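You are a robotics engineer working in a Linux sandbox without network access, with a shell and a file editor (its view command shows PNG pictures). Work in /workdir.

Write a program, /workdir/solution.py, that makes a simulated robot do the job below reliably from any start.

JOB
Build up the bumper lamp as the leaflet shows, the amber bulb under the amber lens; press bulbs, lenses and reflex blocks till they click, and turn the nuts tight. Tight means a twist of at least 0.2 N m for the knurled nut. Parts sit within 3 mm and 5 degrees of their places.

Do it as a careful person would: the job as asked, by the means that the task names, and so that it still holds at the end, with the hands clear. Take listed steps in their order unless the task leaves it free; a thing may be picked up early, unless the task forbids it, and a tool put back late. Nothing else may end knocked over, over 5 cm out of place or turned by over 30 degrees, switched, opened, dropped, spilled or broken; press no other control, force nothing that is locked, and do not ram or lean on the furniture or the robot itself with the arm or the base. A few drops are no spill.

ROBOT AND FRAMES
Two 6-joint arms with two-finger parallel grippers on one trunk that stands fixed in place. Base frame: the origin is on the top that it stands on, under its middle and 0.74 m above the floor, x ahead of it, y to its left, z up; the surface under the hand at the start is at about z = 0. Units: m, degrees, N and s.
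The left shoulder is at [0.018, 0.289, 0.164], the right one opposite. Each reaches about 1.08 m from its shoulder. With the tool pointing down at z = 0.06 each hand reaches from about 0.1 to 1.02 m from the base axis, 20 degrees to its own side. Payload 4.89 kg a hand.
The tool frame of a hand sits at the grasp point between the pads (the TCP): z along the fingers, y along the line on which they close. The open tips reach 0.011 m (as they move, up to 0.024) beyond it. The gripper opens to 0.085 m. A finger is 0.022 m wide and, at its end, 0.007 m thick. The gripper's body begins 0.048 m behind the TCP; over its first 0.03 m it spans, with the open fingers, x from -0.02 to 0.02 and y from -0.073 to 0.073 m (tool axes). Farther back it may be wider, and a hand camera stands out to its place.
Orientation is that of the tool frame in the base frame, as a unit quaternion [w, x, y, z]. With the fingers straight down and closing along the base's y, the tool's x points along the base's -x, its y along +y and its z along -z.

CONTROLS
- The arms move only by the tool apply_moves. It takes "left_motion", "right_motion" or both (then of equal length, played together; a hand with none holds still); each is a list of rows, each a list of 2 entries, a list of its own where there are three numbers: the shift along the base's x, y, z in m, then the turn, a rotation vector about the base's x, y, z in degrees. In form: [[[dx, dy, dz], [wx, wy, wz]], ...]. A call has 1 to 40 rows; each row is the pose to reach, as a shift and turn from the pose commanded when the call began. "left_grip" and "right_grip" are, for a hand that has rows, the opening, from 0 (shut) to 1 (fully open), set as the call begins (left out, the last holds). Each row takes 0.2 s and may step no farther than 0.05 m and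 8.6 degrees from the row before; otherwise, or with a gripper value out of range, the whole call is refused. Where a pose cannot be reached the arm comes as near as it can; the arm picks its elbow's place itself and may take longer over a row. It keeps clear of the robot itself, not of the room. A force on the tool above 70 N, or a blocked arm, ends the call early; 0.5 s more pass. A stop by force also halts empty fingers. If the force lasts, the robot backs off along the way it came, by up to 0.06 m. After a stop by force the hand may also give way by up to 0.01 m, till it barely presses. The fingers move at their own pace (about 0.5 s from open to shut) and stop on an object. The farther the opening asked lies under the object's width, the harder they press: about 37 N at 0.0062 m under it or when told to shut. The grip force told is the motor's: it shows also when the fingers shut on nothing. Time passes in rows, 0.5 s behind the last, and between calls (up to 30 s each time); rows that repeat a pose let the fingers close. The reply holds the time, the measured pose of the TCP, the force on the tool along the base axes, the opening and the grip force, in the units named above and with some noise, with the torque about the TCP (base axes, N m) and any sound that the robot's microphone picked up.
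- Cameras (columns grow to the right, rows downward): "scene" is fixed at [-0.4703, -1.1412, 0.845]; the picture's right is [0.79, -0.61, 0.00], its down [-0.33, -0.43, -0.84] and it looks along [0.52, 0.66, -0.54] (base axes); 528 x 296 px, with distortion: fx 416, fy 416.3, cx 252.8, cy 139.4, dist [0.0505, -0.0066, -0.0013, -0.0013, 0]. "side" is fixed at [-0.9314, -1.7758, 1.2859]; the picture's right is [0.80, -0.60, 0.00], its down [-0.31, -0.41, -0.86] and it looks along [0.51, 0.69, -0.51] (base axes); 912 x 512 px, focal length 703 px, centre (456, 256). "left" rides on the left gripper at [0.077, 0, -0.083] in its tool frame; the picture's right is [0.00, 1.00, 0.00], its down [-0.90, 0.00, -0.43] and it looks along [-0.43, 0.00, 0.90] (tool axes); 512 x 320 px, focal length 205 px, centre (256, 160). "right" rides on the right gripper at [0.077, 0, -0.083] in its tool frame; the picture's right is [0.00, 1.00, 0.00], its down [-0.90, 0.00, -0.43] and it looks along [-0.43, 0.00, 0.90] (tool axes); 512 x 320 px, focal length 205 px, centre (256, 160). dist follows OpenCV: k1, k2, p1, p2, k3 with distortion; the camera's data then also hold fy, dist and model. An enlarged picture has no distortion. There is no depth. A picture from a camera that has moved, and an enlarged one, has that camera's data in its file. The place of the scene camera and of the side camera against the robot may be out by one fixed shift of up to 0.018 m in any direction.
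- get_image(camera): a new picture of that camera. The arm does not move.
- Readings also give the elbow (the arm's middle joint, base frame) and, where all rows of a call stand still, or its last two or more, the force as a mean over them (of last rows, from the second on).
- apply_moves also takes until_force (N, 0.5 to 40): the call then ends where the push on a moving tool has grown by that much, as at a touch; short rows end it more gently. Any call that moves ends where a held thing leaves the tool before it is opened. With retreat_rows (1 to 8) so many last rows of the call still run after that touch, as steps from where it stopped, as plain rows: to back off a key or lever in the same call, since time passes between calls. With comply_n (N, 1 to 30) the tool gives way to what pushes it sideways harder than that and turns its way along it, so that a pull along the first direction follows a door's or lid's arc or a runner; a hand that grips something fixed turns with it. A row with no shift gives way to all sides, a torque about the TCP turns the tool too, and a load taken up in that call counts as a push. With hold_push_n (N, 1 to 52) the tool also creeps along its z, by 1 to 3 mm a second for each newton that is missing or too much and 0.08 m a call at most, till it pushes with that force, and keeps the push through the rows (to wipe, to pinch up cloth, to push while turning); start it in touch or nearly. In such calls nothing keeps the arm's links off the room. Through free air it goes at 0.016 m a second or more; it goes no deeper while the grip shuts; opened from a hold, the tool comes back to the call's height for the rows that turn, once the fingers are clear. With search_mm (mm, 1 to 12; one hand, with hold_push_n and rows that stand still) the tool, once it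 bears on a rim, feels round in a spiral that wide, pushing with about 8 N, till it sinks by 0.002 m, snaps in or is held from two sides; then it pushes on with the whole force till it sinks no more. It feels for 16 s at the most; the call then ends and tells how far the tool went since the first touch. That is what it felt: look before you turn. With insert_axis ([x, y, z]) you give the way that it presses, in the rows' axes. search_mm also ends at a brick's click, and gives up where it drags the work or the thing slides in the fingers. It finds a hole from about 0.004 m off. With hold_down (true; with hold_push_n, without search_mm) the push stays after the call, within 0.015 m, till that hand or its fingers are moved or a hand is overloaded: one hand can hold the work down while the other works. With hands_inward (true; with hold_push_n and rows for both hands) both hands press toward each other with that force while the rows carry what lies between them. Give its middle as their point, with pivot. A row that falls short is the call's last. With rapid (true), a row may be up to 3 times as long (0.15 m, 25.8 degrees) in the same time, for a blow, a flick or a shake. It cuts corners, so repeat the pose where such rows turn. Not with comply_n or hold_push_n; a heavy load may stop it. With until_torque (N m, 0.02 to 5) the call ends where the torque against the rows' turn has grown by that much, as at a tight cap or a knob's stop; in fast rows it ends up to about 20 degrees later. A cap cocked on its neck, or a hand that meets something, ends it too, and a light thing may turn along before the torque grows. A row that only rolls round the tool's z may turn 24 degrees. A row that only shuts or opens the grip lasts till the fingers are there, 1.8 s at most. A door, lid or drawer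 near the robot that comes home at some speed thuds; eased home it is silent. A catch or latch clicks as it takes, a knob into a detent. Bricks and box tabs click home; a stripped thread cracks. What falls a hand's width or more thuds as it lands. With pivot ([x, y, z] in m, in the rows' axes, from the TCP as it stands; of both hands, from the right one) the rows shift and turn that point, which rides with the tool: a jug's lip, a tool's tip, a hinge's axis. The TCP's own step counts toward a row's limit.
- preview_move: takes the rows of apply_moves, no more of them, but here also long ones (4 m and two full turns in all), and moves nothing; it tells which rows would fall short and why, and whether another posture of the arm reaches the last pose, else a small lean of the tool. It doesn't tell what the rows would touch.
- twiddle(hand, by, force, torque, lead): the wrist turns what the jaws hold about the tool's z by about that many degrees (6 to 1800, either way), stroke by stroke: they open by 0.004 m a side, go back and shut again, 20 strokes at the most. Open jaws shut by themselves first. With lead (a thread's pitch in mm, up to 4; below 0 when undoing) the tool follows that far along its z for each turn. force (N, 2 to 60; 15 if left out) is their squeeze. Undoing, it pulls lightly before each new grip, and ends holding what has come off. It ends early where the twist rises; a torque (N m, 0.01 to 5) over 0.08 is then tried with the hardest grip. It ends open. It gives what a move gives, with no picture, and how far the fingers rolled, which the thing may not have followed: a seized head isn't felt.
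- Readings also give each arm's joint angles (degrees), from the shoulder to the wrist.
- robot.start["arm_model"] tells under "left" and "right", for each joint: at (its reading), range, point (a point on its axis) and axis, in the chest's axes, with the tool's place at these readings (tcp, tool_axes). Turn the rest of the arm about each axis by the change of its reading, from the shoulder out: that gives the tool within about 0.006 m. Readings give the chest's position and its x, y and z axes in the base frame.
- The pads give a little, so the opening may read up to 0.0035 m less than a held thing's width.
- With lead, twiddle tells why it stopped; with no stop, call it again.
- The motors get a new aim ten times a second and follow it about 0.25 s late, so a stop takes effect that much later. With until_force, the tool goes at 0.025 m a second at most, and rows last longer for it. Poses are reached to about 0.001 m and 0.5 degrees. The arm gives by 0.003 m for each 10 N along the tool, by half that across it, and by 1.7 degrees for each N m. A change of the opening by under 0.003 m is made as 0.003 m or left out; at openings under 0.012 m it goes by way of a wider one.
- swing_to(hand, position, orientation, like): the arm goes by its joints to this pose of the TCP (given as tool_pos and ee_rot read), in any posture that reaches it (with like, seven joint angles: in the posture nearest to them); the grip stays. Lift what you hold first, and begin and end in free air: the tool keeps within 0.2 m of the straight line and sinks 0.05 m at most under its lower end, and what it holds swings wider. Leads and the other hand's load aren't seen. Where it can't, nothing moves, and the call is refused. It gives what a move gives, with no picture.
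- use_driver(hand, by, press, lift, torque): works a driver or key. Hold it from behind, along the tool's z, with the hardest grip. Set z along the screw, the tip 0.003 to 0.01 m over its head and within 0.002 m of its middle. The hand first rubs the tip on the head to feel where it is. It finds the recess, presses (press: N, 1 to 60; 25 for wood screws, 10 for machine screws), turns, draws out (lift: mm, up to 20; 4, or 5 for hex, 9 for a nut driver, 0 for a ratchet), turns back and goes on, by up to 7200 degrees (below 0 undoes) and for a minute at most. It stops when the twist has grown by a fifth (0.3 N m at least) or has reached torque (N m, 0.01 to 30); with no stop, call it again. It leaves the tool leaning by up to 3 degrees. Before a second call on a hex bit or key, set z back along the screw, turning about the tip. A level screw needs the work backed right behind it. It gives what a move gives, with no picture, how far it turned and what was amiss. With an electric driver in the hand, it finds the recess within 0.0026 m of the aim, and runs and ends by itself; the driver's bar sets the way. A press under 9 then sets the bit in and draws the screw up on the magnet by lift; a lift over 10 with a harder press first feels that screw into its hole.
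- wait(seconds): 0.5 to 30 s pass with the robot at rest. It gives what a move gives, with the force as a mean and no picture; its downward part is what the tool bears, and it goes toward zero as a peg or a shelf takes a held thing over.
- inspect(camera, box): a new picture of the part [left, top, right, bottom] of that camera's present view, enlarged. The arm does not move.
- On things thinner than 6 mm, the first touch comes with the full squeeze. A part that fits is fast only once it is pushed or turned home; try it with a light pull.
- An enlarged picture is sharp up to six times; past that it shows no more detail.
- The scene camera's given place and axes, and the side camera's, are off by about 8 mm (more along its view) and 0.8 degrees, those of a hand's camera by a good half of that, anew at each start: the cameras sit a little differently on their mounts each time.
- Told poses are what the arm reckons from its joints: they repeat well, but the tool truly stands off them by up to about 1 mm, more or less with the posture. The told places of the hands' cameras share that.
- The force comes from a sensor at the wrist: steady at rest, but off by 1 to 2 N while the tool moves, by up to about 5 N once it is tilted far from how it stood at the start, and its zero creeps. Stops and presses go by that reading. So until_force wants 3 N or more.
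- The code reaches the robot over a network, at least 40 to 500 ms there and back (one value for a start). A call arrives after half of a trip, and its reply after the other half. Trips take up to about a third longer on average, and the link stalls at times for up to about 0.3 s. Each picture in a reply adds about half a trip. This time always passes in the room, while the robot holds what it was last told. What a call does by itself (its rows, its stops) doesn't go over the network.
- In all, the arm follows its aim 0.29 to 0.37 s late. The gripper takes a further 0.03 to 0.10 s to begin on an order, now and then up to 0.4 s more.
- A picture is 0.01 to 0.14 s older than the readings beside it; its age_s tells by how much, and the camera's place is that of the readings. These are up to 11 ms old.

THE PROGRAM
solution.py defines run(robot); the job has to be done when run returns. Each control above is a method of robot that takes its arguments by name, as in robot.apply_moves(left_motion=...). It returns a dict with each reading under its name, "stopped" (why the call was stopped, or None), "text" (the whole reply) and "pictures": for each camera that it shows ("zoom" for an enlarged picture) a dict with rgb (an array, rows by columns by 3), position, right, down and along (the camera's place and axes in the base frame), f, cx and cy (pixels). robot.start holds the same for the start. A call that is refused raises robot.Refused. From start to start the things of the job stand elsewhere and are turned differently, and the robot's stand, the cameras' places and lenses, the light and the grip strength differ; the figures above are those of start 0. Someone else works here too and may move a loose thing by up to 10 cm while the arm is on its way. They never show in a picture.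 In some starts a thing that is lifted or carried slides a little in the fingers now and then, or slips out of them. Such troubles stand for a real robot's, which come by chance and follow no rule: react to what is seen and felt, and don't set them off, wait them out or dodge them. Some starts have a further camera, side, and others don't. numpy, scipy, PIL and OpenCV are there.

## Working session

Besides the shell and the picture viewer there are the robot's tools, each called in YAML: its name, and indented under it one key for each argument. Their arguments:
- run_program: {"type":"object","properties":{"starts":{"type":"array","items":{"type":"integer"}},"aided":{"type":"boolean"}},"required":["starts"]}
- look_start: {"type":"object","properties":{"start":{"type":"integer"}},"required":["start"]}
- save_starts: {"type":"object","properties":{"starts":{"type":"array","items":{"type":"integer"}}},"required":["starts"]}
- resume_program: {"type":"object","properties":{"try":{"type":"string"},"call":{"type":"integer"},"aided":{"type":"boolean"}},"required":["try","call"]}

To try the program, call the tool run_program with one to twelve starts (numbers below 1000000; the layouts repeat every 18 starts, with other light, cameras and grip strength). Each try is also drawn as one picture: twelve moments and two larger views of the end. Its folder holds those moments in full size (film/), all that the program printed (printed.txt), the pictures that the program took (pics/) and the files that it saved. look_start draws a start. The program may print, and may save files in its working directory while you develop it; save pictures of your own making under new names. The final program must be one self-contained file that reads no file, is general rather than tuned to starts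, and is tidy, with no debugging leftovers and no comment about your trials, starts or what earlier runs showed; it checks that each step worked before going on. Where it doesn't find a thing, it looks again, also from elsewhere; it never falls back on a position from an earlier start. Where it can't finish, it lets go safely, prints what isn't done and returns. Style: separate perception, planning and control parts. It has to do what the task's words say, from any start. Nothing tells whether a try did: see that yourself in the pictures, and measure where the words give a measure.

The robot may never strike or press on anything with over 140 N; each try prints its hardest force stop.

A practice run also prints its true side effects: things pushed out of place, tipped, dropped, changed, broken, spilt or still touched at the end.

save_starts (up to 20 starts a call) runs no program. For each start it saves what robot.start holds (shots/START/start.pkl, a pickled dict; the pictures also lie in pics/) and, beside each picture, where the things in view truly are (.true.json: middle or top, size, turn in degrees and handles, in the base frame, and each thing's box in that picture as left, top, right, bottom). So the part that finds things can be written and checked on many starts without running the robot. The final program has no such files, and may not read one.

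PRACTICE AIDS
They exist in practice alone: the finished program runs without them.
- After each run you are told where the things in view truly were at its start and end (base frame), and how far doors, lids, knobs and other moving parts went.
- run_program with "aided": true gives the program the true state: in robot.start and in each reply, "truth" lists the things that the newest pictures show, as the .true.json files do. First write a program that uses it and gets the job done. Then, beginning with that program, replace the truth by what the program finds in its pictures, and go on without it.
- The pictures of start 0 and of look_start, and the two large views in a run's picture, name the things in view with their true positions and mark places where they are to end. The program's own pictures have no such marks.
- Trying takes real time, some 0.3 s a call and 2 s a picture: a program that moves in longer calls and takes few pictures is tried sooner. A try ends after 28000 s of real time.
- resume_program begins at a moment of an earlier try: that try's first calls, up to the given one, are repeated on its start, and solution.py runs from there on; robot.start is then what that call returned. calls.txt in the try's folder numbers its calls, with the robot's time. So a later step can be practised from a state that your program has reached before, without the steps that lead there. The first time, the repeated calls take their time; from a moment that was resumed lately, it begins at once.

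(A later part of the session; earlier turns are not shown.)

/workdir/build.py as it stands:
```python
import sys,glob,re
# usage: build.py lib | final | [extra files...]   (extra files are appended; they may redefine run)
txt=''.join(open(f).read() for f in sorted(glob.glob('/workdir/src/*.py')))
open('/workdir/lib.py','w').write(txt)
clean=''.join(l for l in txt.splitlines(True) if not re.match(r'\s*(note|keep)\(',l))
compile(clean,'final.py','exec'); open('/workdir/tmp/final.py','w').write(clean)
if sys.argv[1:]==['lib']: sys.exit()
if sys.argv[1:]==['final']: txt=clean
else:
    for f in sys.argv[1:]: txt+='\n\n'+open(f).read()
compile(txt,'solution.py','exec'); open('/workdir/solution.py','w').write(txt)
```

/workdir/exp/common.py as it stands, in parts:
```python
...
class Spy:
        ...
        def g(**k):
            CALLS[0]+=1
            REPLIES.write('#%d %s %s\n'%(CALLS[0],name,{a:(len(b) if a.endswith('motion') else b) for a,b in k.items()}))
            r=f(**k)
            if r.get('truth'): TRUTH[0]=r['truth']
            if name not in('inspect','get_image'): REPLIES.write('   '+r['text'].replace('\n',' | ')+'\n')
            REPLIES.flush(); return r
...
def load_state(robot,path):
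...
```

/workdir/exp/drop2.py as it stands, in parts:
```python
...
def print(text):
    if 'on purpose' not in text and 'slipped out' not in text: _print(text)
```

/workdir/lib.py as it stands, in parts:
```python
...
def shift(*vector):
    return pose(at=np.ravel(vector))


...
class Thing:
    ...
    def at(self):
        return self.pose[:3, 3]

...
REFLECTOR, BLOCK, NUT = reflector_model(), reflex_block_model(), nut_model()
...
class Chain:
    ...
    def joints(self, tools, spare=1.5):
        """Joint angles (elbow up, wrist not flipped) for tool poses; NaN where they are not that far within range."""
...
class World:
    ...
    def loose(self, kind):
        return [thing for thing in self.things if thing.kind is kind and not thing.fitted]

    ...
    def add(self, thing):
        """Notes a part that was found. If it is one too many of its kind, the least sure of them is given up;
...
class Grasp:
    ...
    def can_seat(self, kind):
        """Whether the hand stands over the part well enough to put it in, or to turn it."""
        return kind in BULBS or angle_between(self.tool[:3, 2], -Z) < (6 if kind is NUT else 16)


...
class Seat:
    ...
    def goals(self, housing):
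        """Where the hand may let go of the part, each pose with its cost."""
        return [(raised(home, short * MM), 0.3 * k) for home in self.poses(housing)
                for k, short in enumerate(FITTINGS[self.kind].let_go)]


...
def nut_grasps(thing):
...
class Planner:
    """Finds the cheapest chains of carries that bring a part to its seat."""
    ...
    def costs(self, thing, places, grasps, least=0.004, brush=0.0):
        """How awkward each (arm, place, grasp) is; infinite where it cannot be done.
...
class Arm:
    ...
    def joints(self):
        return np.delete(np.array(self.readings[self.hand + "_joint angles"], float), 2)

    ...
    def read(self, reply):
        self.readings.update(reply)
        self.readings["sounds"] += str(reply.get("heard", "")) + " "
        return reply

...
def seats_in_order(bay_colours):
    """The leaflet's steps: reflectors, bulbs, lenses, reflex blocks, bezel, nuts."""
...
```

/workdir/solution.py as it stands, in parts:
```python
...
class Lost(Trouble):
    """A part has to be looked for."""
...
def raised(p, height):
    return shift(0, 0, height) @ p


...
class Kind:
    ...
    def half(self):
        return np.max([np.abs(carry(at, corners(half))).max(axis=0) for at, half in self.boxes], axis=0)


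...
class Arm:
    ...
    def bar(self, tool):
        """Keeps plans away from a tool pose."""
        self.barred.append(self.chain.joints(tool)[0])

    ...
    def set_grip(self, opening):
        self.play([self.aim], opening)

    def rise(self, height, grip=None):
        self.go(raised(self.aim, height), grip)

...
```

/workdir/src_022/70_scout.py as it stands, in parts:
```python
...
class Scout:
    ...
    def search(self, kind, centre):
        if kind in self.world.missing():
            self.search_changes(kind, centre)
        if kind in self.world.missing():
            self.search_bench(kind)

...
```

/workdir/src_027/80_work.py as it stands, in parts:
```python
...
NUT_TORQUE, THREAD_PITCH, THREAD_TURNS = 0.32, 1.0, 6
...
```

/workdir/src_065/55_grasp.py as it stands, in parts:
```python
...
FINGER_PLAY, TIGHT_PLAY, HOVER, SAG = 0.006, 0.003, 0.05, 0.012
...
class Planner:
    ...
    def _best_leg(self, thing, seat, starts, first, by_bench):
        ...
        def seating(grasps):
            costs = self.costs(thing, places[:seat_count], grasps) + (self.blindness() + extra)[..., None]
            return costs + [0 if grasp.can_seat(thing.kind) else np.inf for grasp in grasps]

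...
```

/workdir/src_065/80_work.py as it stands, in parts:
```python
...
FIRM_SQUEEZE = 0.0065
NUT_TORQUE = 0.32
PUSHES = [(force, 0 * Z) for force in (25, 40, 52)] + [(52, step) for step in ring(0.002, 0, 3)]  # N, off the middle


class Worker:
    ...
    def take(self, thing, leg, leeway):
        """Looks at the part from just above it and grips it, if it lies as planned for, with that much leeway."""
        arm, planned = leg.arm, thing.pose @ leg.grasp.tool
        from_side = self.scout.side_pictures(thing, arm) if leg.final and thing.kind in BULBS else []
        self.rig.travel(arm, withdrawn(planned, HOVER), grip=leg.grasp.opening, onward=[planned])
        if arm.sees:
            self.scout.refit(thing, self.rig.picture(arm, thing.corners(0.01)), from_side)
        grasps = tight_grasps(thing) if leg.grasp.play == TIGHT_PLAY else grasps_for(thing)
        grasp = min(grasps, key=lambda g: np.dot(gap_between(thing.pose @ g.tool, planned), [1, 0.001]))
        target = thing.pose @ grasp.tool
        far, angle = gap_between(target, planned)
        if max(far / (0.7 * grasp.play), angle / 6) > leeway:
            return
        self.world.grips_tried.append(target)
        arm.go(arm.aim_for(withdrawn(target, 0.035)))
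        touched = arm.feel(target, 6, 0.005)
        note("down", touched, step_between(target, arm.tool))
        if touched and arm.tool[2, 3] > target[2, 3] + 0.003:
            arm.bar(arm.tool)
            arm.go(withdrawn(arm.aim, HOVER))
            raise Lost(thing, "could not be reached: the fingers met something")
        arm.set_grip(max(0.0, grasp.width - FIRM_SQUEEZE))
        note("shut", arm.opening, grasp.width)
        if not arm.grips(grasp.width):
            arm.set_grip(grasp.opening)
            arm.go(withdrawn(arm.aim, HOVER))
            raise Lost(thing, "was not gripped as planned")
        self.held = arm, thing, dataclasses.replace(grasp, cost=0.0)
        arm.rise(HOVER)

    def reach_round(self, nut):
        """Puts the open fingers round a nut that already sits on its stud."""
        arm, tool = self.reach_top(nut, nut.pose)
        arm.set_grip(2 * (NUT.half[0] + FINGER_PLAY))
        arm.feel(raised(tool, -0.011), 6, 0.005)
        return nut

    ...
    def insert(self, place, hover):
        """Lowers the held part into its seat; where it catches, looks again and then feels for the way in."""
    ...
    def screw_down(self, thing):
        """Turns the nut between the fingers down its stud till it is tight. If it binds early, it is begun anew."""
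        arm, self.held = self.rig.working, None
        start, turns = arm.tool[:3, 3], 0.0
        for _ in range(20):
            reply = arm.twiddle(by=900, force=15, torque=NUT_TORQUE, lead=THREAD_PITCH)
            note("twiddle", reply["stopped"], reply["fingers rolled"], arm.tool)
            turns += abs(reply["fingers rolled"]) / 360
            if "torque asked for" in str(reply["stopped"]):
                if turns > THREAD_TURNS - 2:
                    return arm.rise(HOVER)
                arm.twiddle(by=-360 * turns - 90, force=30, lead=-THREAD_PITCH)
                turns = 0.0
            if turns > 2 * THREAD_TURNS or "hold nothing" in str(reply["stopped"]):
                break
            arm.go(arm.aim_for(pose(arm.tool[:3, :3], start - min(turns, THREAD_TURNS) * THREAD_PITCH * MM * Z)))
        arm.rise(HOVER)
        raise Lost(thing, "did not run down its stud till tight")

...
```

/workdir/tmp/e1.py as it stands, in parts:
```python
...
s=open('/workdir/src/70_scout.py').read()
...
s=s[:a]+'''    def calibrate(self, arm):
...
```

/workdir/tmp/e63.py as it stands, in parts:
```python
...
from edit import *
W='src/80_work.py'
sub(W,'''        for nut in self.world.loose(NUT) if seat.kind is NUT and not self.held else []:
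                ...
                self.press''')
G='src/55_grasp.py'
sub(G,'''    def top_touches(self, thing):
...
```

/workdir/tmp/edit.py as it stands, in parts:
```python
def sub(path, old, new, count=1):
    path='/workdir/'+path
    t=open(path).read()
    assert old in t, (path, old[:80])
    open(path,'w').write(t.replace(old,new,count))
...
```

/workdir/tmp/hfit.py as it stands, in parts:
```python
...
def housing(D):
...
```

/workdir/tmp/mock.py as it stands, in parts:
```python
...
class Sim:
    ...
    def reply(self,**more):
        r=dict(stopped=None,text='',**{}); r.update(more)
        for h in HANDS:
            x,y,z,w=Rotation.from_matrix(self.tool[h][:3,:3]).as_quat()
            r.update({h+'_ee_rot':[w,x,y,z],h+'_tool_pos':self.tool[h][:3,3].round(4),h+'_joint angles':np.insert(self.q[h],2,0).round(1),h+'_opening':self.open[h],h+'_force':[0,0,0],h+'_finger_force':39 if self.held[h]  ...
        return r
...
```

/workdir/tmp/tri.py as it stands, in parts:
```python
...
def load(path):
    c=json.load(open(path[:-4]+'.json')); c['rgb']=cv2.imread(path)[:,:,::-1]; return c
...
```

```bash
cd /workdir && python3 build.py final && cmp solution.py tmp/solution_065.py && echo restored; cat src/45_space.py src/15_hand.py
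```

```text
restored


FREE_GAP = 0.012


class Space:
    """Where one arm may go while the other stands still."""

    def __init__(self, chain, other_chain, other_joints, boxes, barred):
        self.chain, self.boxes, self.barred = chain, list(boxes), barred
        starts, ends, radii = other_chain.rods(other_joints)
        hand = hand_rods(other_chain.tool(other_joints)[0])
        self.rods = (np.r_[starts[0], hand[0], MAST_RODS[0]], np.r_[ends[0], hand[1], MAST_RODS[1]],
                     np.r_[radii + 0.02, hand[2] + 0.03, MAST_RODS[2] + 0.008])

    def gaps(self, joints, balls):
        """For rows of joint angles: the least room to things, and the least room to the robot."""
        joints = np.atleast_2d(joints)
        tools = self.chain.tool(joints)
        hand = np.einsum("nij,bj->nbi", tools[:, :3, :3], balls[:, :3]) + tools[:, None, :3, 3]
        starts, ends, radii = self.chain.rods(joints)
        counts = (0, 0, 3, 8, 3, 8, 4, 3, 3)
        link = np.repeat(np.arange(len(counts)), counts)
        t = np.concatenate([np.linspace(0, 1, n) for n in counts])[:, None]
        points = np.concatenate([hand, starts[:, link] * (1 - t) + ends[:, link] * t], axis=1)
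        size = np.r_[balls[:, 3], radii[link]]
        padded = size + np.r_[np.zeros(len(balls)), np.full(len(link), 0.012)]

        lowest = points[..., 2] - padded
        things = lowest.min(axis=1)
        for box in self.boxes:
            reach = np.abs(box[0][:3, :3]) @ box[1]
            near = lowest < box[0][2, 3] + reach[2] + 0.04
            for axis in (0, 1):
                near &= np.abs(points[..., axis] - box[0][axis, 3]) < reach[axis] + padded + 0.04
            rows, cols = np.nonzero(near)
            np.minimum.at(things, rows, box_distance(points[rows, cols], box) - padded[cols])

        robot = (rod_distance(points, *self.rods).min(axis=2) - size).min(axis=1)
        far_end = np.r_[np.ones(len(balls), bool), link >= 7]
        own = rod_distance(points[:, far_end], starts[:, :4], ends[:, :4], radii[:4]).min(axis=2)
        fore = rod_distance(hand, starts[:, 5:6], ends[:, 5:6], radii[5:6])[..., 0] - balls[:, 3]
        own = np.minimum((own - size[far_end]).min(axis=1), fore.min(axis=1))
        return things, np.minimum(robot, own - 0.026)

    def room(self, tools, balls):
        """Like gaps, for tool poses; far below zero where the arm cannot reach them."""
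        joints = self.chain.joints(tools, spare=4.0)
        fine = ~np.isnan(joints[:, 0])
        for posture in self.barred:
            fine &= ~np.all(np.abs(joints - posture) < [2, 2, 2, 2, 2, 50], axis=1)
        things, robot = np.full((2, len(joints)), -1.0)
        if fine.any():
            things[fine], robot[fine] = self.gaps(joints[fine], balls)
        return things, robot

    def route(self, start, goal, balls, trail):
        """Joint angles to pass on a free way from start to goal, or None. The arm came to the start by the trail."""
        things, robot = self.gaps([start, goal], balls)
        need = np.minimum(FREE_GAP, things - 0.002), np.minimum(0.01, robot - 0.003)
        ends = self.chain.tool([start, goal])[:, :3, 3]

        def free(a, b):
            way = joint_line(a, b)
            for some in (way[3::6], way):
                away = np.linalg.norm(self.chain.tool(some)[:, None, :3, 3] - ends, axis=2)
                for gap, least, full in zip(self.gaps(some, balls), need, (FREE_GAP, 0.01)):
                    if np.any(gap < np.minimum(full, (least + 0.1 * away).min(axis=1))):
                        return False
            return True

        def above(joints, height):
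            return self.chain.joints(raised(self.chain.tool(joints)[0], height))[0]

        if free(start, goal):
            return [start, goal]
        for up, down in sorted(itertools.product((0, 0.04, 0.09, 0.16), repeat=2), key=sum)[1:]:
            way = [start, above(start, up), above(goal, down), goal]
            if not np.isnan(way).any() and all(free(a, b) for a, b in zip(way, way[1:])):
                return way
        ways_back = [[start]]
        for joints in trail[:-12:-1]:
            if self.gaps(joint_line(ways_back[-1][-1], joints), balls)[0].min() < min(0.003, need[0][0]):
                break
            ways_back.append(ways_back[-1] + [joints])
        return self._searched_route([ways_back, [[goal]]], free)

    def _searched_route(self, trees, free):
        """Grows a tree of free moves from each end until the two meet."""
        chance, waists = np.random.default_rng(0), [tree[0][0][0] for tree in trees]
        low = np.maximum(self.chain.low + 5, [min(waists) - 25, -35, 50, 30, 45, -170])
        high = np.minimum(self.chain.high - 5, [max(waists) + 25, 45, 145, 150, 135, 170])

        def nearest(tree, joints):
            return min(tree, key=lambda way: np.sum(np.abs(way[-1] - joints) * [3, 3, 3, 1, 1, 0.3]))

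        for k in range(900):
            way = nearest(trees[k % 2], sample := chance.uniform(low, high))
            joints = way[-1] + (sample - way[-1]) * chance.uniform(0.3, 1, 6) * chance.uniform(0.2, 1)
            if self.chain.tool(joints)[0, 2, 2] > -0.4 or not free(way[-1], joints):
                continue
            trees[k % 2].append(way + [joints])
            rest = nearest(trees[1 - k % 2], joints)
            if free(joints, rest[-1]):
                way = way + [joints] + rest[::-1]
                return shortened(way if k % 2 == 0 else way[::-1], free)
        return None


def joint_line(a, b):
    """Joint angles in small steps from a to b."""
    return np.linspace(a, b, int(np.max(np.abs(b - a) / [1.2, 1.2, 1.5, 3, 3, 5])) + 4)


def shortened(way, free):
    out, here = [way[0]], 0
    while here < len(way) - 1:
        here = next(k for k in range(len(way) - 1, here, -1) if k == here + 1 or free(way[here], way[k]))
        out.append(way[here])
    return out


# ======================================================================================
# Models of the hand, its camera and the mast between the arms
# ======================================================================================

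FULL_OPENING = 0.085
PAD_HALF_WIDTH = 0.011
WIDE_SIZE = np.array([512, 320])
CAMERA_MOUNT = pose(Rotation.from_euler("xyz", [-25.5, 0, 90], degrees=True).as_matrix(), [0.0768, 0, -0.0836])
MAST_RODS = (np.array([[0, 0, 0.0], [0, 0, 0.1], [-0.075, 0, 0.085]]),
             np.array([[0, 0, 0.03], [-0.2, 0, 1.0], [0.055, 0, 0.085]]), np.array([0.055, 0.026, 0.036]))


def fingertip(opening):
    """How far the fingertips stand beyond the TCP; the fingers swing on links as they close."""
    return np.sqrt(0.0575 ** 2 - (opening / 2 - 0.0055) ** 2) - 0.033


def hand_balls(opening):
    """Balls (x, y, z, radius) in the tool frame that make up the gripper and its camera."""
    tip, half = fingertip(opening), opening / 2
    balls = []
    for side in (-1, 1):
        for x, back in itertools.product((-0.0075, 0, 0.0075), np.linspace(0.0035, 0.036, 6)):
            balls.append([x, side * (half + 0.0037), tip - back, 0.0037])
        knuckle = np.array([half + 0.008, tip - 0.044])
        corner = np.array([half + 0.026, tip - 0.050])
        driver = np.array([0.063, -0.068 - 0.24 * opening])
        for a, b, x in ((knuckle, np.array([0.013, -0.077]), 0.012), (corner, driver, 0.007)):
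            for t, s in itertools.product(np.linspace(0, 1, 4), (-1, 1)):
                y, z = a + t * (b - a)
                balls.append([s * x, side * y, z, 0.0085])
    balls += [[0, y, z, 0.021] for y in (-0.02, 0, 0.02) for z in (-0.069, -0.09)]
    balls += [[0, 0, z, 0.04] for z in (-0.12, -0.145)]
    balls += [[0.084, 0, -0.1, 0.021], [0.06, 0, -0.113, 0.012]]
    balls += [[-0.044, y, z, 0.017] for y in (-0.008, 0.008) for z in (-0.096, -0.112)]
    return np.array(balls)


@functools.cache
def finger_solids(opening):
    """The gripper as convex pieces in the tool frame, for an opening in millimetres."""
    tip, half, hand = fingertip(opening * MM) / MM, opening / 2, Shape()
    for side in (-1, 1):
        hand.solid(corners([11, 3.8, 20], [0, side * (half + 3.8), tip - 20]))
        hand.solid(np.r_[corners([19.5, 9, 7], [0, side * (half + 6), tip - 46]),
                         corners([14, 8, 8], [0, side * (half + 26), tip - 50]),
                         corners([19.5, 30, 8], [0, side * 36, -85])])
    return hand.solid(corners([20, 40, 30], [0, 0, -78])).solids


def hand_rods(tool):
    """A generous outline of a gripper, for the other arm to avoid."""
    starts = carry(tool, [[0, 0, -0.14], [0, -0.05, -0.05], [0, -0.035, 0], [-0.04, 0, -0.1]])
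    ends = carry(tool, [[0, 0, -0.07], [0, 0.05, -0.05], [0, 0.035, 0], [0.085, 0, -0.1]])
    return starts, ends, np.array([0.042, 0.035, 0.028, 0.028])
```

```bash
cd /workdir && cat src/40_kin.py | sed -n 1,90p; cat > tmp/tw.py <<'EOF'
import glob,re,collections
rows=[]
for f in glob.glob('/workdir/runs/*/replies.txt'):
    L=open(f).read().split('\n'); prev=None; last_tw=-9
    for i,l in enumerate(L):
        if ' twiddle ' in l and i+1<len(L) and "'by': 900" in l:
            hand=re.search(r"'hand': '(\w+)'",l).group(1); r=L[i+1]
            m=re.search(r'fingers rolled: ([-\d.]+) \| strokes: (\d+)',r)
            if not m: continue
            first=i-last_tw>6; last_tw=i
            before=next(L[j] for j in range(i-1,0,-1) if hand+'_joint angles' in L[j])
            q=eval(re.search(hand+r'_joint angles: (\[.*?\])',before).group(1))
            p=eval(re.search(hand+r'_tool_pos: (\[.*?\])',before).group(1))
            st=re.search(r'stopped: (.*)',r)
            if first: rows.append((q[6],hand,round(p[0],2),round(p[1],2),float(m.group(1)),int(m.group(2)),st and st.group(1)[:40],f.split('/')[3]))
print(len(rows))
B=collections.defaultdict(list)
for r in rows: B[int(r[0]//20)*20].append(round(r[4]/max(1,r[5])))
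for k in sorted(B): print(k,sorted(collections.Counter(B[k]).items()))
for r in sorted(rows):
    if r[4]/max(1,r[5])<30: print(r)
EOF
python3 tmp/tw.py | head -80
```

```text
# ======================================================================================
# Planning: the arms and what is in their way
# ======================================================================================

class Chain:
    """Kinematics of one arm. The right arm is the mirror image of the left one."""

    SHOULDER_SIDE, ELBOW_SIDE, WRIST_SIDE = 0.138, 0.007, 0.134
    UPPER, FORE, WRIST, TOOL = 0.425, 0.392, 0.1, 0.242

    def __init__(self, model, chest):
        self.base = np.add(model["point"][0], chest)
        self.mirror = np.array([1.0, np.sign(self.base[1]), 1.0])
        self.low, self.high = np.delete(np.array(model["range"]), 2, axis=0).T

    def _frames(self, joints):
        q = np.radians(np.atleast_2d(joints)).T[:, :, None]
        ahead = np.cos(q[0]) * X - np.sin(q[0]) * Y
        side = np.sin(q[0]) * X + np.cos(q[0]) * Y
        elbow = self.UPPER * (ahead * np.sin(q[1]) + Z * np.cos(q[1]))
        wrist = elbow + self.FORE * (ahead * np.sin(q[1] + q[2]) + Z * np.cos(q[1] + q[2]))
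        pitch = q[1] + q[2] - q[3]
        link = ahead * np.cos(pitch) - Z * np.sin(pitch)
        z = -(Z * np.cos(pitch) + ahead * np.sin(pitch)) * np.sin(q[4]) - side * np.cos(q[4])
        x = -link * np.cos(q[5]) + np.cross(z, link) * np.sin(q[5])
        centre = wrist - self.WRIST_SIDE * side + self.WRIST * link
        return side, elbow, wrist, link, centre, x, z

    def tool(self, joints):
        """Tool poses for rows of six joint angles."""
        *_, centre, x, z = self._frames(joints)
        out = np.tile(np.eye(4), (len(x), 1, 1))
        out[:, :3, 0], out[:, :3, 2] = x * self.mirror, z * self.mirror
        out[:, :3, 1] = np.cross(out[:, :3, 2], out[:, :3, 0])
        out[:, :3, 3] = (centre + self.TOOL * z) * self.mirror + self.base
        return out

    def joints(self, tools, spare=1.5):
        """Joint angles (elbow up, wrist not flipped) for tool poses; NaN where they are not that far within range."""
        tools = np.reshape(tools, (-1, 4, 4))
        x, z = tools[:, :3, 0] * self.mirror, tools[:, :3, 2] * self.mirror
        centre = (tools[:, :3, 3] - self.base) * self.mirror - self.TOOL * z

        def dot(a, b):
            return np.sum(a * b, axis=1)

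        with np.errstate(invalid="ignore"):
            out = np.sqrt(centre[:, 0] ** 2 + centre[:, 1] ** 2 - self.WRIST_SIDE ** 2)
            q1 = -np.arctan2(centre[:, 1], centre[:, 0]) - np.arctan2(self.WRIST_SIDE, out)
            ahead = np.cos(q1)[:, None] * X - np.sin(q1)[:, None] * Y
            side = np.sin(q1)[:, None] * X + np.cos(q1)[:, None] * Y
            q5 = np.arccos(-dot(z, side))
            pitch = np.arctan2(-dot(z, ahead), -z[:, 2])
            link = ahead * np.cos(pitch)[:, None] - Z * np.sin(pitch)[:, None]
            q6 = np.arctan2(dot(x, np.cross(z, link)), -dot(x, link))
            u, v = out - self.WRIST * np.cos(pitch), centre[:, 2] + self.WRIST * np.sin(pitch)
            q3 = np.arccos((u * u + v * v - self.UPPER ** 2 - self.FORE ** 2) / (2 * self.UPPER * self.FORE))
            q2 = np.arctan2(u, v) - np.arctan2(self.FORE * np.sin(q3), self.UPPER + self.FORE * np.cos(q3))
            q = np.degrees(np.c_[q1, q2, q3, q2 + q3 - pitch, q5, q6])
            fine = np.all((q > self.low + spare) & (q < self.high - spare), axis=1)
            fine &= (q[:, 2] > 14 + spare) & (np.abs(q[:, 4] - 90) < 74 - spare) & (out > 0.04 + 0.0025 * spare)
        q[~fine] = np.nan
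        return q

    def rods(self, joints):
        """The arm's links as rods with round ends: (starts, ends, radii), from the foot out."""
        side, elbow, wrist, link, centre, _, z = self._frames(joints)
        hub, bend = np.zeros_like(side), wrist - self.WRIST_SIDE * side
        rods = [(hub - 0.15 * Z, hub - 0.14 * Z, 0.078),
                (hub - 0.12 * Z, hub + 0.025 * Z, 0.064),
                (hub, hub - 0.16 * side, 0.064),
                (hub - self.SHOULDER_SIDE * side, elbow - self.SHOULDER_SIDE * side, 0.056),
                (elbow - 0.02 * side, elbow - 0.16 * side, 0.062),
                (elbow - self.ELBOW_SIDE * side, wrist - self.ELBOW_SIDE * side, 0.044),
                (wrist + 0.015 * side, bend, 0.044),
                (bend - 0.02 * link, centre, 0.044),
                (centre - 0.02 * z, centre + 0.08 * z, 0.044)]
        starts, ends, radii = zip(*rods)
        return (np.stack(starts, 1) * self.mirror + self.base,
                np.stack(ends, 1) * self.mirror + self.base, np.array(radii))
255
-180 [(0, 1), (150, 2)]
-160 [(0, 1)]
-140 [(56, 4), (58, 1), (62, 5), (81, 1)]
-100 [(150, 2)]
-80 [(150, 4)]
-40 [(129, 35), (150, 5)]
20 [(129, 1)]
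40 [(58, 3), (61, 11), (80, 2), (129, 2)]
60 [(150, 1)]
80 [(150, 1)]
100 [(150, 7)]
120 [(57, 1), (63, 6), (150, 79)]
140 [(0, 5), (14, 1), (150, 74)]
(-166.7, 'right', 0.2, -0.25, 0.0, 0, 'the jaws are shut, and hold nothing', '039_start623')
(-151.6, 'right', 0.2, -0.25, 0.0, 0, 'the jaws are shut, and hold nothing', '039_start623')
(147.0, 'right', 0.2, -0.25, 0.0, 0, 'the jaws are shut, and hold nothing', '039_start623')
(147.7, 'right', 0.2, -0.25, 0.0, 0, 'the jaws are shut, and hold nothing', '039_start623')
(148.3, 'right', 0.2, -0.25, 0.0, 0, 'the jaws are shut, and hold nothing', '039_start623')
(148.3, 'right', 0.2, -0.25, 0.0, 0, 'the jaws are shut, and hold nothing', '039_start623')
(148.3, 'right', 0.2, -0.25, 29.0, 2, 'it has come off its thread and is still ', '039_start623')
(155.3, 'right', 0.21, -0.24, 0.0, 1, 'it has come off its thread and is still ', '039_start623')
```

```bash
cd /workdir && cut -c1-260 runs/066_start861/printed.txt | sed -n 2,11p; cat >> tmp/tw.py <<'EOF'
print('---')
C=collections.Counter((r[1],r[2],r[3],int(round(r[0]/10)*10),round(r[4]/max(1,r[5])/10)*10) for r in rows)
for k in sorted(C): print(k,C[k])
EOF
python3 tmp/tw.py | sed -n '/---/,$p'; python3 -c "
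import pickle;s=pickle.load(open('/workdir/shots/816/start.pkl','rb'));print(s['arm_model']['left']['range'],s['arm_model']['right']['range'])"
```

```text
-90 left hand would fall short: row 1 (row 1: the arm would meet the other arm; short by 0.0 m and 60.0 degrees; another posture of the arm reaches the last pose)
-60 left hand would fall short: row 1 (row 1: the arm would meet the other arm; short by 0.0 m and 31.0 degrees; another posture of the arm reaches the last pose)
-40 left hand would fall short: row 1 (row 1: the arm would meet the other arm; short by 0.0 m and 11.0 degrees; another posture of the arm reaches the last pose)
-20 every row is in reach
-10 every row is in reach
10 every row is in reach
20 every row is in reach
40 left hand would fall short: row 1 (row 1: joint 6 at its end (1 is at the shoulder); short by 0.001 m and 22.0 degrees; another posture of the arm reaches the last pose)
60 left hand would fall short: row 1 (row 1: joint 6 at its end (1 is at the shoulder); short by 0.001 m and 42.0 degrees; another posture of the arm reaches the last pose)
90 left hand would fall short: row 1 (row 1: joint 6 at its end (1 is at the shoulder); short by 0.002 m and 72.0 degrees; another posture of the arm reaches the last pose)
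---
('left', 0.2, -0.25, -20, 130) 6
('left', 0.2, 0.05, 140, 150) 1
('left', 0.25, -0.4, -20, 130) 14
('left', 0.25, -0.3, -30, 130) 1
('left', 0.25, -0.3, -20, 130) 1
('left', 0.25, -0.3, 150, 150) 2
('left', 0.25, -0.3, 160, 150) 2
('left', 0.25, -0.25, 150, 150) 10
('left', 0.25, -0.2, 60, 150) 1
('left', 0.25, -0.2, 150, 150) 11
('left', 0.25, -0.0, 130, 150) 1
('left', 0.25, -0.0, 140, 150) 2
('left', 0.25, 0.05, 130, 150) 1
('left', 0.25, 0.1, 130, 150) 15
('left', 0.25, 0.2, 110, 150) 3
('left', 0.25, 0.3, -120, 60) 4
('left', 0.25, 0.3, -120, 80) 1
('left', 0.25, 0.3, 60, 60) 11
('left', 0.25, 0.3, 60, 80) 2
('left', 0.25, 0.3, 140, 60) 1
('right', 0.2, -0.25, -170, 0) 1
('right', 0.2, -0.25, -150, 0) 1
('right', 0.2, -0.25, 130, 60) 6
('right', 0.2, -0.25, 150, 0) 4
('right', 0.2, -0.25, 150, 10) 1
('right', 0.2, 0.05, -30, 150) 3
('right', 0.2, 0.05, 150, 150) 8
('right', 0.21, -0.24, 160, 0) 1
('right', 0.25, -0.3, -140, 60) 1
('right', 0.25, -0.3, -120, 60) 5
('right', 0.25, -0.3, 60, 60) 3
('right', 0.25, -0.25, -170, 150) 2
('right', 0.25, -0.25, -80, 150) 6
('right', 0.25, -0.25, 100, 150) 3
('right', 0.25, -0.2, 110, 150) 2
('right', 0.25, -0.1, 40, 130) 1
('right', 0.25, -0.1, 130, 150) 25
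('right', 0.25, 0.0, 50, 130) 1
('right', 0.25, 0.0, 140, 150) 34
('right', 0.25, 0.05, 140, 150) 20
('right', 0.25, 0.1, 60, 130) 1
('right', 0.25, 0.1, 150, 150) 11
('right', 0.25, 0.2, 150, 150) 9
('right', 0.25, 0.3, -30, 150) 1
('right', 0.25, 0.3, -20, 150) 1
('right', 0.25, 0.3, 150, 150) 1
('right', 0.25, 0.4, -20, 130) 13
[[-170.0, 170.0], [-95.0, 112.0], [0.0, 0.0], [2.0, 164.0], [-66.0, 273.0], [-170.0, 170.0], [-175.0, 175.0]] [[-170.0, 170.0], [-95.0, 112.0], [0.0, 0.0], [2.0, 164.0], [-66.0, 273.0], [-170.0, 170.0], [-175.0, 175.0]]
```

```bash
cd /workdir && cat > tmp/nutyaw.py <<'EOF'
import sys,os,glob,pickle,types
os.chdir('/workdir/tmp')
src=open('/workdir/lib.py').read()+'\n'+open('/workdir/exp/common.py').read()
exec(compile(src,'x','exec'),globals())
class R: start={}; Refused=Exception
np.set_printoptions(linewidth=200,precision=2,suppress=True)
seen=set()
for d in sorted(glob.glob('/workdir/runs/06[12]_start8*')):
    for f in sorted(glob.glob(d+'/state_*.pkl'),key=lambda s:int(s.split('_')[-1][:-4])):
        s=pickle.load(open(f,'rb'))
        if sum(t['fitted'] for t in s['things'])==12: break
    else: continue
    rig=load_state(R,f); w=rig.world; P=Planner(rig)
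    key=tuple(w.housing.at[:2].round(2))
    if key in seen: continue
    seen.add(key)
    nut=w.loose(NUT)[0]; nut.pose=shift(nut.at); g=[x for x in nut_grasps(nut) if x.can_seat(NUT)][:1]
    for seat in seats_in_order(w.bay_colours)[-2:]:
        places=[p for p,_ in seat.goals(w.housing.pose)]
        c=P.costs(nut,places,g)[:,:,0]
        for a,arm in enumerate(rig.arms):
            q=arm.chain.joints([p@g[0].tool for p in places],spare=-10)[:,5]
            o=np.argsort(q)
            if np.isfinite(c[a]).any(): print(d[-3:],places[0][:2,3].round(2),arm.hand[0],' '.join('%4.0f:%-4s'%(q[i],'%.2f'%c[a,i] if np.isfinite(c[a,i]) else '-') for i in o))
EOF
python3 tmp/nutyaw.py
```

```text
830 [0.25 0.1 ] l -172:-    -142:0.46 -112:0.52  -82:0.25  -52:0.22  -22:0.25    8:0.52   38:0.46   68:0.52   98:0.25  128:0.22  158:0.25
830 [0.25 0.1 ] r -154:0.78 -124:0.72  -94:0.78  -64:0.51  -34:0.48   -4:0.51   26:0.78   56:0.72   86:0.78  116:0.51  146:0.48  176:-   
830 [0.25 0.4 ] r -172:-    -142:1.55 -112:1.49  -82:1.55  -52:1.28  -22:1.25    8:1.38   38:1.55   68:-      98:-     128:-     158:1.26
832 [ 0.25 -0.  ] l -161:0.63 -131:0.57 -101:0.63  -71:0.37  -41:0.33  -11:0.37   19:0.63   49:0.57   79:0.63  109:0.37  139:0.33  169:0.37
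832 [ 0.25 -0.  ] r -162:0.63 -132:0.57 -102:0.63  -72:0.37  -42:0.33  -12:0.37   18:0.63   48:0.57   78:0.63  108:0.37  138:0.33  168:0.37
832 [0.25 0.3 ] l -154:0.44 -124:0.18  -94:0.27  -64:0.21  -34:-      -4:-      26:-      56:0.18   86:0.27  116:0.21  146:0.44  176:-   
832 [0.25 0.3 ] r -175:-    -145:1.14 -115:1.08  -85:1.14  -55:0.88  -25:0.84    5:0.88   35:1.14   65:1.08   95:1.15  125:0.88  155:0.84
833 [ 0.25 -0.25] l -177:-    -147:1.04 -117:0.98  -87:1.04  -57:0.77  -27:0.74    3:0.77   33:1.04   63:0.98   93:1.04  123:0.77  153:0.74
833 [ 0.25 -0.25] r -170:0.35 -140:0.42 -110:0.15  -80:0.11  -50:0.15  -20:0.45   10:0.42   40:0.42   70:0.15  100:0.11  130:0.15  160:0.42
833 [0.25 0.05] l -166:0.57 -136:0.51 -106:0.57  -76:0.31  -46:0.27  -16:0.31   14:0.57   44:0.51   74:0.57  104:0.31  134:0.27  164:0.31
833 [0.25 0.05] r -157:0.70 -127:0.64  -97:0.70  -67:0.43  -37:0.40   -7:0.43   23:0.70   53:0.64   83:0.70  113:0.43  143:0.40  173:-   
835 [ 0.25 -0.2 ] l -179:-    -149:0.94 -119:0.88  -89:0.94  -59:0.68  -29:0.64    1:0.68   31:0.94   61:0.88   91:0.94  121:0.68  151:0.64
835 [ 0.25 -0.2 ] r -158:0.38 -128:0.44  -98:0.17  -68:0.14  -38:0.17   -8:0.44   22:0.38   52:0.44   82:0.17  112:0.14  142:0.17  172:-   
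835 [0.25 0.1 ] l -172:-    -142:0.46 -112:0.52  -82:0.26  -52:0.22  -22:0.26    8:0.52   38:0.46   68:0.52   98:0.26  128:0.22  158:0.26
835 [0.25 0.1 ] r -154:0.78 -124:0.71  -94:0.77  -64:0.51  -34:0.47   -4:0.51   26:0.78   56:0.71   86:0.77  116:0.51  146:0.47  176:-   
836 [ 0.2  -0.25] l -173:-    -143:1.02 -113:0.96  -83:1.02  -53:0.75  -23:0.72    7:0.75   37:1.02   67:0.96   97:1.02  127:0.77  157:0.72
836 [ 0.2  -0.25] r -167:0.42 -137:0.49 -107:0.77  -77:0.85  -47:-     -17:-      13:-      43:-      73:0.77  103:0.85  133:0.22  163:0.48
836 [0.2  0.05] l -161:0.55 -131:0.49 -101:0.55  -71:0.28  -41:0.25  -11:0.28   19:0.55   49:0.49   79:0.55  109:0.28  139:0.25  169:0.28
836 [0.2  0.05] r -153:0.67 -123:0.61  -93:0.67  -63:0.41  -33:0.37   -3:0.41   27:0.67   57:0.61   87:0.67  117:0.41  147:0.37  177:-   
837 [ 0.25 -0.4 ] l -172:-    -142:1.52 -112:1.46  -82:1.52  -52:1.25  -22:1.22    8:1.32   38:1.52   68:-      98:-     128:-     158:1.22
837 [ 0.25 -0.1 ] l -154:0.77 -124:0.71  -94:0.77  -64:0.51  -34:0.47   -4:0.51   26:0.77   56:0.71   86:0.77  116:0.51  146:0.47  176:-   
837 [ 0.25 -0.1 ] r -172:-    -142:0.46 -112:0.52  -82:0.26  -52:0.22  -22:0.26    8:0.52   38:0.46   68:0.52   98:0.26  128:0.22  158:0.26
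844 [ 0.25 -0.1 ] l -154:0.77 -124:0.71  -94:0.77  -64:0.51  -34:0.47   -4:0.51   26:0.77   56:0.71   86:0.77  116:0.51  146:0.47  176:-   
844 [ 0.25 -0.1 ] r -172:-    -142:0.46 -112:0.52  -82:0.26  -52:0.22  -22:0.26    8:0.52   38:0.46   68:0.52   98:0.26  128:0.22  158:0.26
844 [0.25 0.2 ] l -159:0.38 -129:0.44  -99:0.18  -69:0.14  -39:0.18   -9:0.44   21:0.38   51:0.44   81:0.18  111:0.14  141:0.18  171:-   
844 [0.25 0.2 ] r -179:-    -149:0.95 -119:0.88  -89:0.95  -59:0.68  -29:0.64    1:0.68   31:0.95   61:0.88   91:0.95  121:0.68  151:0.64
846 [ 0.25 -0.3 ] l -175:-    -145:1.15 -115:1.09  -85:1.15  -55:0.88  -25:0.85    5:0.88   35:1.15   65:1.09   95:1.15  125:0.88  155:0.85
846 [ 0.25 -0.3 ] r -154:0.44 -124:0.18  -94:0.25  -64:0.20  -34:-      -4:-      26:-      56:0.18   86:0.25  116:0.20  146:0.44  176:-   
846 [0.25 0.  ] l -162:0.63 -132:0.57 -102:0.63  -72:0.37  -42:0.33  -12:0.37   18:0.63   48:0.57   78:0.63  108:0.37  138:0.33  168:0.37
846 [0.25 0.  ] r -161:0.63 -131:0.57 -101:0.63  -71:0.37  -41:0.33  -11:0.37   19:0.63   49:0.57   79:0.63  109:0.37  139:0.33  169:0.37
```

```bash
cd /workdir && cat > tmp/e67.py <<'EOF'
import sys; sys.path.insert(0,'/workdir/tmp')
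from edit import *
W='src/80_work.py'
sub(W,'''NUT_TORQUE = 0.32
''','''NUT_TORQUE = 0.32
ROUND_NUT = 2 * (NUT.half[0] + FINGER_PLAY)
''')
sub(W,'''        arm.set_grip(2 * (NUT.half[0] + FINGER_PLAY))
''','''        arm.set_grip(ROUND_NUT)
''')
sub(W,'''            turns += abs(reply["fingers rolled"]) / 360
            if "torque asked for" in str(reply["stopped"]):
''','''            turns, why = turns + abs(reply["fingers rolled"]) / 360, str(reply["stopped"])
            if "torque asked for" in why:
''')
sub(W,'''            if turns > 2 * THREAD_TURNS or "hold nothing" in str(reply["stopped"]):
                break
''','''            if "no room" in why:
                arm.bar(raised(arm.tool, 0.012))
                break
            if turns > 2 * THREAD_TURNS or "hold nothing" in why:
                break
''')
sub(W,'''        arm.rise(HOVER)
        raise Lost(thing, "did not run''','''        arm.set_grip(ROUND_NUT)
        arm.rise(HOVER)
        raise Lost(thing, "did not run''')
G='src/55_grasp.py'
sub(G,'''            return costs + [0 if grasp.can_seat''','''            if thing.kind is NUT:  # the wrist needs room to roll to one side at least
                costs += 2 * np.isinf(np.minimum(np.roll(costs, 1, axis=1), np.roll(costs, -1, axis=1)))
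            return costs + [0 if grasp.can_seat''')
EOF
python3 tmp/e67.py && python3 build.py exp/common.py && python3 tmp/lint.py | grep -v "undefined .* top"; sed -i 's/costs += 2 \* np.isinf(np.minimum(np.roll/costs -= 0.2 * np.isinf(np.minimum(np.roll/' solution.py; grep -c "costs -= 0.2" solution.py
```

```text
2701 lines
1
```

run_program:
  starts: [861,830]

```text
start 861: the program ran to its end; ended at 1539 s after 566 calls; force stops 0; side effects: none; picture: runs/067_start861/film.png
truly, at the start (base frame, m): chrome reflector middle [0.103, -0.061, 0.01], turned -131.0 degrees; chrome reflector middle [0.152, -0.229, 0.01], turned -114.0 degrees; chrome reflector middle [0.175, 0.085, 0.01], turned -147.0 degrees; lamp bezel middle [0.349, -0.209, 0.018], turned -90.0 degrees; amber bulb middle [0.38, 0.002, 0.01], turned 127.0 degrees; clear bulb middle [0.223, 0.23, 0.01], turned 68.0 degrees; clear bulb middle [0.372, 0.232, 0.01], turned 28.0 degrees; amber lamp lens middle [0.465, -0.632, 0.022], turned 94.0 degrees; red lamp lens middle [0.199, -0.532, 0.022], turned -134.0 degrees; white lamp lens middle [0.254, -0.762, 0.022], turned -134.0 degrees; red reflex block middle [0.387, -0.542, 0.013], turned -102.0 degrees; red reflex block middle [0.101, -0.704, 0.013], turned -70.0 degrees; knurled nut middle [0.298, -0.662, 0.008], turned -114.0 degrees; knurled nut middle [0.094, -0.639, 0.008], turned 108.0 degrees; leaflet middle [0.569, -0.209, 0.133], turned -79.0 degrees; bulb stand middle [0.315, 0.07, 0.008], turned -90.0 degrees
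truly, at the end (base frame, m): chrome reflector middle [0.25, -0.186, 0.034], turned -90.0 degrees; chrome reflector middle [0.25, -0.315, 0.034], turned -90.0 degrees; chrome reflector middle [0.251, -0.251, 0.034], turned -90.0 degrees; lamp bezel middle [0.25, -0.249, 0.036], turned -90.0 degrees; amber bulb middle [0.25, -0.186, 0.049], turned 90.0 degrees; clear bulb middle [0.25, -0.314, 0.049], turned 92.0 degrees; clear bulb middle [0.25, -0.25, 0.049], turned 91.0 degrees; amber lamp lens middle [0.25, -0.186, 0.051], turned 90.0 degrees; red lamp lens middle [0.25, -0.25, 0.051], turned 90.0 degrees; white lamp lens middle [0.25, -0.314, 0.051], turned 90.0 degrees; red reflex block middle [0.25, -0.359, 0.037], turned -90.0 degrees; red reflex block middle [0.25, -0.141, 0.037], turned 90.0 degrees; knurled nut middle [0.25, -0.4, 0.05], turned -93.0 degrees; knurled nut middle [0.25, -0.1, 0.049], turned 39.0 degrees
While fitting the nut: the nut did not run down its stud till tight.
The lamp is built up.

start 830: the program ran to its end; ended at 1710 s after 545 calls; force stops 0; side effects: none; picture: runs/067_start830/film.png
truly, at the start (base frame, m): chrome reflector middle [0.216, 0.586, 0.01], turned 56.0 degrees; chrome reflector middle [0.1, 0.716, 0.01], turned -55.0 degrees; chrome reflector middle [0.401, 0.621, 0.01], turned 117.0 degrees; lamp bezel middle [0.399, 0.208, 0.018], turned -104.0 degrees; amber bulb middle [0.424, 0.416, 0.01], turned -15.0 degrees; clear bulb middle [0.143, 0.582, 0.01], turned -48.0 degrees; clear bulb middle [0.396, 0.728, 0.01], turned -17.0 degrees; amber lamp lens middle [0.202, -0.169, 0.022], turned -170.0 degrees; red lamp lens middle [0.412, -0.138, 0.022], turned -84.0 degrees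; white lamp lens middle [0.143, 0.234, 0.022], turned -124.0 degrees; red reflex block middle [0.262, -0.08, 0.013], turned 123.0 degrees; red reflex block middle [0.097, 0.05, 0.013], turned 65.0 degrees; knurled nut middle [0.32, -0.051, 0.008], turned 78.0 degrees; knurled nut middle [0.256, -0.297, 0.008], turned -154.0 degrees; bezel rest middle [0.399, 0.208, 0.006], turned -104.0 degrees; spray can middle [0.665, 0.81, 0.1], turned -96.0 degrees
truly, at the end (base frame, m): chrome reflector middle [0.25, 0.315, 0.034], turned 90.0 degrees; chrome reflector middle [0.251, 0.25, 0.034], turned -90.0 degrees; chrome reflector middle [0.251, 0.186, 0.034], turned 90.0 degrees; lamp bezel middle [0.25, 0.251, 0.036], turned 90.0 degrees; amber bulb middle [0.25, 0.314, 0.049], turned -90.0 degrees; clear bulb middle [0.25, 0.25, 0.049], turned -89.0 degrees; clear bulb middle [0.25, 0.186, 0.049], turned -90.0 degrees; amber lamp lens middle [0.25, 0.314, 0.051], turned 90.0 degrees; red lamp lens middle [0.25, 0.25, 0.051], turned -90.0 degrees; white lamp lens middle [0.25, 0.186, 0.051], turned -90.0 degrees; red reflex block middle [0.25, 0.141, 0.037], turned -90.0 degrees; red reflex block middle [0.25, 0.359, 0.037], turned 90.0 degrees; knurled nut middle [0.25, 0.1, 0.05], turned 76.0 degrees; knurled nut middle [0.25, 0.4, 0.049], turned -49.0 degrees
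While fitting the nut: the nut did not run down its stud till tight.
The lamp is built up.
```

```bash
cd /workdir && python3 build.py final; for s in 861 830; do awk '/===== nut/{f=1} f' runs/067_start$s/log.txt | grep -v "refit\|down\|shut" | cut -c1-170 | head -34; done
```

```text
 924 #480 ===== nut -150
 931 #480 leg nut (right False 11.95 0.006 [-0.0 0.0 20.0 46.6 173.9 -0.0] [200.0 40.0 7.5 -0.0 0.0 -179.2])
 947 #486 leg nut (right False 11.3 0.006 [-0.0 0.0 20.0 46.6 173.9 -0.0] [200.0 40.0 7.5 -0.0 0.0 -179.9])
 957 #489 in hand 0.9831 0.575 [2.0 -0.4 -0.9 -0.0 -0.0 0.0]
 964 #494 leg nut (left True 1.746 0.006 [0.0 0.0 20.0 90.0 -155.9 -0.0] [250.5 -399.0 55.5 0.1 0.1 30.2])
 984 #503 leg nut (left True 1.003 0.006 [-0.0 -0.0 20.0 90.0 -155.9 -0.0] [250.5 -399.0 55.5 0.1 0.1 30.2])
 995 #506 in hand 0.6767 0.55 [-1.2 0.7 0.1 -0.0 -0.0 -0.0]
1003 #509 pushed [-0.4 0.2 -0.2 -0.1 0.3 -0.3] [0.1 0 1.2]
1006 #510 twiddle the wrist has no room to roll 0 [250.8 -400.0 75.4 126.9 -127.3 -0.2]
1011 #514 seated 0.9246 1 [-0.6 0.6 1.7 0.3 -0.8 -0.0]
1011 #514 ADD nut [250.5 -399.0 54.5 0.1 0.1 90.2] [0.0008076 0.001994 1] None
1074 #518 twiddle None 900 [251.0 -399.5 73.2 126.9 127.6 -1.4]
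1140 #520 twiddle None 900 [251.2 -399.3 70.4 -125.8 -128.4 1.6]
1177 #522 twiddle the twist at the wrist rose to the torque asked for 356 [250.9 -399.3 68.6 -48.2 -173.3 1.3]
1178 #523 STATE None
1178 #523 ===== nut 150
1182 #523 leg nut (right False 11.34 0.006 [-0.0 -8.2 22.4 -116.4 -116.4 -20.5] [340.0 -520.0 7.5 0.0 -0.0 149.6])
1203 #531 leg nut (right False 9.772 0.006 [-0.0 -8.2 22.4 -116.4 -116.4 -20.5] [340.0 -520.0 7.5 0.0 0.0 149.7])
1212 #533 in hand 0.7509 0.7458 [1.4 -0.8 -1.1 0.0 0.0 0.0]
1220 #538 leg nut (right True 0.8547 0.006 [-0.0 0.0 20.0 46.6 173.9 -0.0] [249.6 -99.0 55.7 -0.0 0.1 -59.8])
1227 #544 leg nut (right True 0.2219 0.006 [-0.0 0.0 20.0 46.6 173.9 -0.0] [249.6 -99.0 55.7 -0.0 0.1 -59.8])
1240 #547 in hand 0.654 0.5667 [-0.1 0.7 -0.6 -0.0 0.0 0.0]
1246 #550 pushed [-0.0 0.3 0.2 -0.2 -0.1 0.2] [-0.5 -0.7 0.1]
1306 #551 twiddle None 900 [250.2 -100.2 72.8 -126.9 -126.9 0.9]
1372 #553 twiddle None 900 [249.7 -100.5 69.0 -126.6 -127.7 -0.9]
1411 #555 twiddle the twist at the wrist rose to the torque asked for 350 [249.6 -100.2 69.9 -103.7 -146.8 -0.7]
1412 #556 STATE None
1414 #558 seated 0.9341 0.5667 [0.8 0.6 0.1 -0.1 -0.0 -0.2]
1415 #559 seated 0.9099 0.8125 [0.4 -0.2 -0.9 -0.4 -0.1 0.2]
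1415 #560 seated 0.8545 0.5708 [0.7 -0.1 0.7 0.3 0.3 -0.3]
1416 #561 seated 0.9745 1 [-0.2 -0.3 0.6 -0.4 1.6 -0.1]
1416 #562 seated 0.997 0.825 [0.4 0.6 2.3 -0.3 -0.1 -0.0]
1416 #563 seated 0.8705 0.5292 [0.7 1.0 -2.4 -0.6 -1.8 -0.2]
1417 #564 seated 0.9634 1 [0.3 -1.0 1.5 -0.2 0.5 0.2]
1027 #472 ===== nut -150
1028 #472 leg nut (left True 1.119 0.006 [0.0 0.0 20.0 127.3 -127.3 -0.0] [250.0 101.9 56.6 -0.1 0.1 0.1])
1038 #478 leg nut (left True 0.2192 0.006 [-0.0 -0.0 20.0 127.3 -127.3 -0.0] [250.0 101.9 56.6 -0.1 0.1 0.1])
1041 #480 in hand 0.8813 0.6208 [0.2 0.5 -0.7 0.0 0.0 -0.0]
1049 #483 pushed [-0.2 -0.3 0.2 0.2 -0.2 0.1] [0.1 0.3 0.4]
1104 #484 twiddle None 900 [250.3 100.1 73.4 -127.1 -126.9 0.7]
1171 #486 twiddle None 900 [250.6 100.6 70.6 -126.7 -127.1 1.3]
1216 #488 twiddle the twist at the wrist rose to the torque asked for 351 [250.8 100.8 70.6 -68.0 -165.4 0.9]
1217 #489 STATE None
1217 #489 ===== nut 150
1222 #489 leg nut (left False 12.24 0.006 [-0.0 0.0 20.0 173.9 -46.6 0.0] [260.0 -40.0 7.5 -0.0 0.0 58.5])
1240 #496 leg nut (left False 10.96 0.006 [0.0 -0.0 20.0 173.9 -46.6 -0.0] [260.0 -40.0 7.5 -0.0 0.0 -1.2])
1246 #498 in hand 0.9884 0.5958 [1.2 -0.4 -1.1 0.0 -0.0 0.0]
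1256 #503 leg nut (right True 1.83 0.006 [0.0 -0.0 20.0 173.9 -46.6 -0.0] [249.7 401.9 56.3 0.1 0.1 120.1])
1280 #513 leg nut (right True 1.056 0.006 [0.0 -0.0 20.0 173.9 -46.6 -0.0] [249.7 401.9 56.3 0.1 0.1 120.1])
1291 #516 in hand 0.7621 0.6208 [-1.0 0.3 0.1 0.0 -0.0 -0.0]
1298 #519 pushed [0.4 0.2 -0.2 -0.1 -0.1 -0.2] [0.8 0.3 -0.1]
1301 #520 twiddle the wrist has no room to roll 0 [249.3 401.0 76.3 127.4 127.0 -0.2]
1310 #525 seated 0.9246 1 [-0.5 -0.4 2.0 -0.3 -0.4 0.3]
1310 #525 ADD nut [249.7 401.9 55.3 0.1 0.2 90.1] [-0.0009762 0.00252 1] None
1371 #529 twiddle None 900 [249.5 400.2 75.7 127.3 -126.4 -0.9]
1428 #531 twiddle None 900 [249.7 400.4 70.4 127.5 -125.6 -1.3]
1472 #533 twiddle the twist at the wrist rose to the torque asked for 370 [249.6 400.7 70.6 87.2 -156.0 -0.4]
1473 #534 STATE None
1476 #536 seated 0.9366 0.5583 [-0.4 0.6 0.3 0.1 -0.5 0.1]
1476 #537 seated 0.9965 0.8208 [-0.2 0.6 2.5 -0.4 -0.3 0.1]
1477 #538 seated 0.9727 1 [0.7 -0.2 0.6 0.1 -2.7 -0.0]
1478 #539 seated 0.9683 1 [-0.2 1.0 2.1 -0.1 0.1 -0.2]
1478 #540 seated 0.9222 0.8042 [-0.4 -0.2 -0.8 -0.4 -0.1 0.0]
1479 #541 seated 0.7984 0.5833 [-0.2 -1.1 -2.1 0.8 -0.8 0.1]
1480 #542 seated 0.9082 0.5042 [-0.4 1.1 -2.2 -0.7 -0.5 -0.1]
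1480 #543 seated 0.9399 1 [-0.4 -1.1 1.6 -0.2 0.2 -0.0]
1488 #545 END
```

```bash
cd /workdir && cp -r src src_068 && python3 build.py final && cp solution.py tmp/solution_068.py && grep -n "note(\|keep(\|truth\|pickle\|open(\|costs -= " solution.py; grep -c "costs += 2 \* np.isinf" solution.py; awk 'length>120' solution.py | wc -l
```

```text
1
0
```

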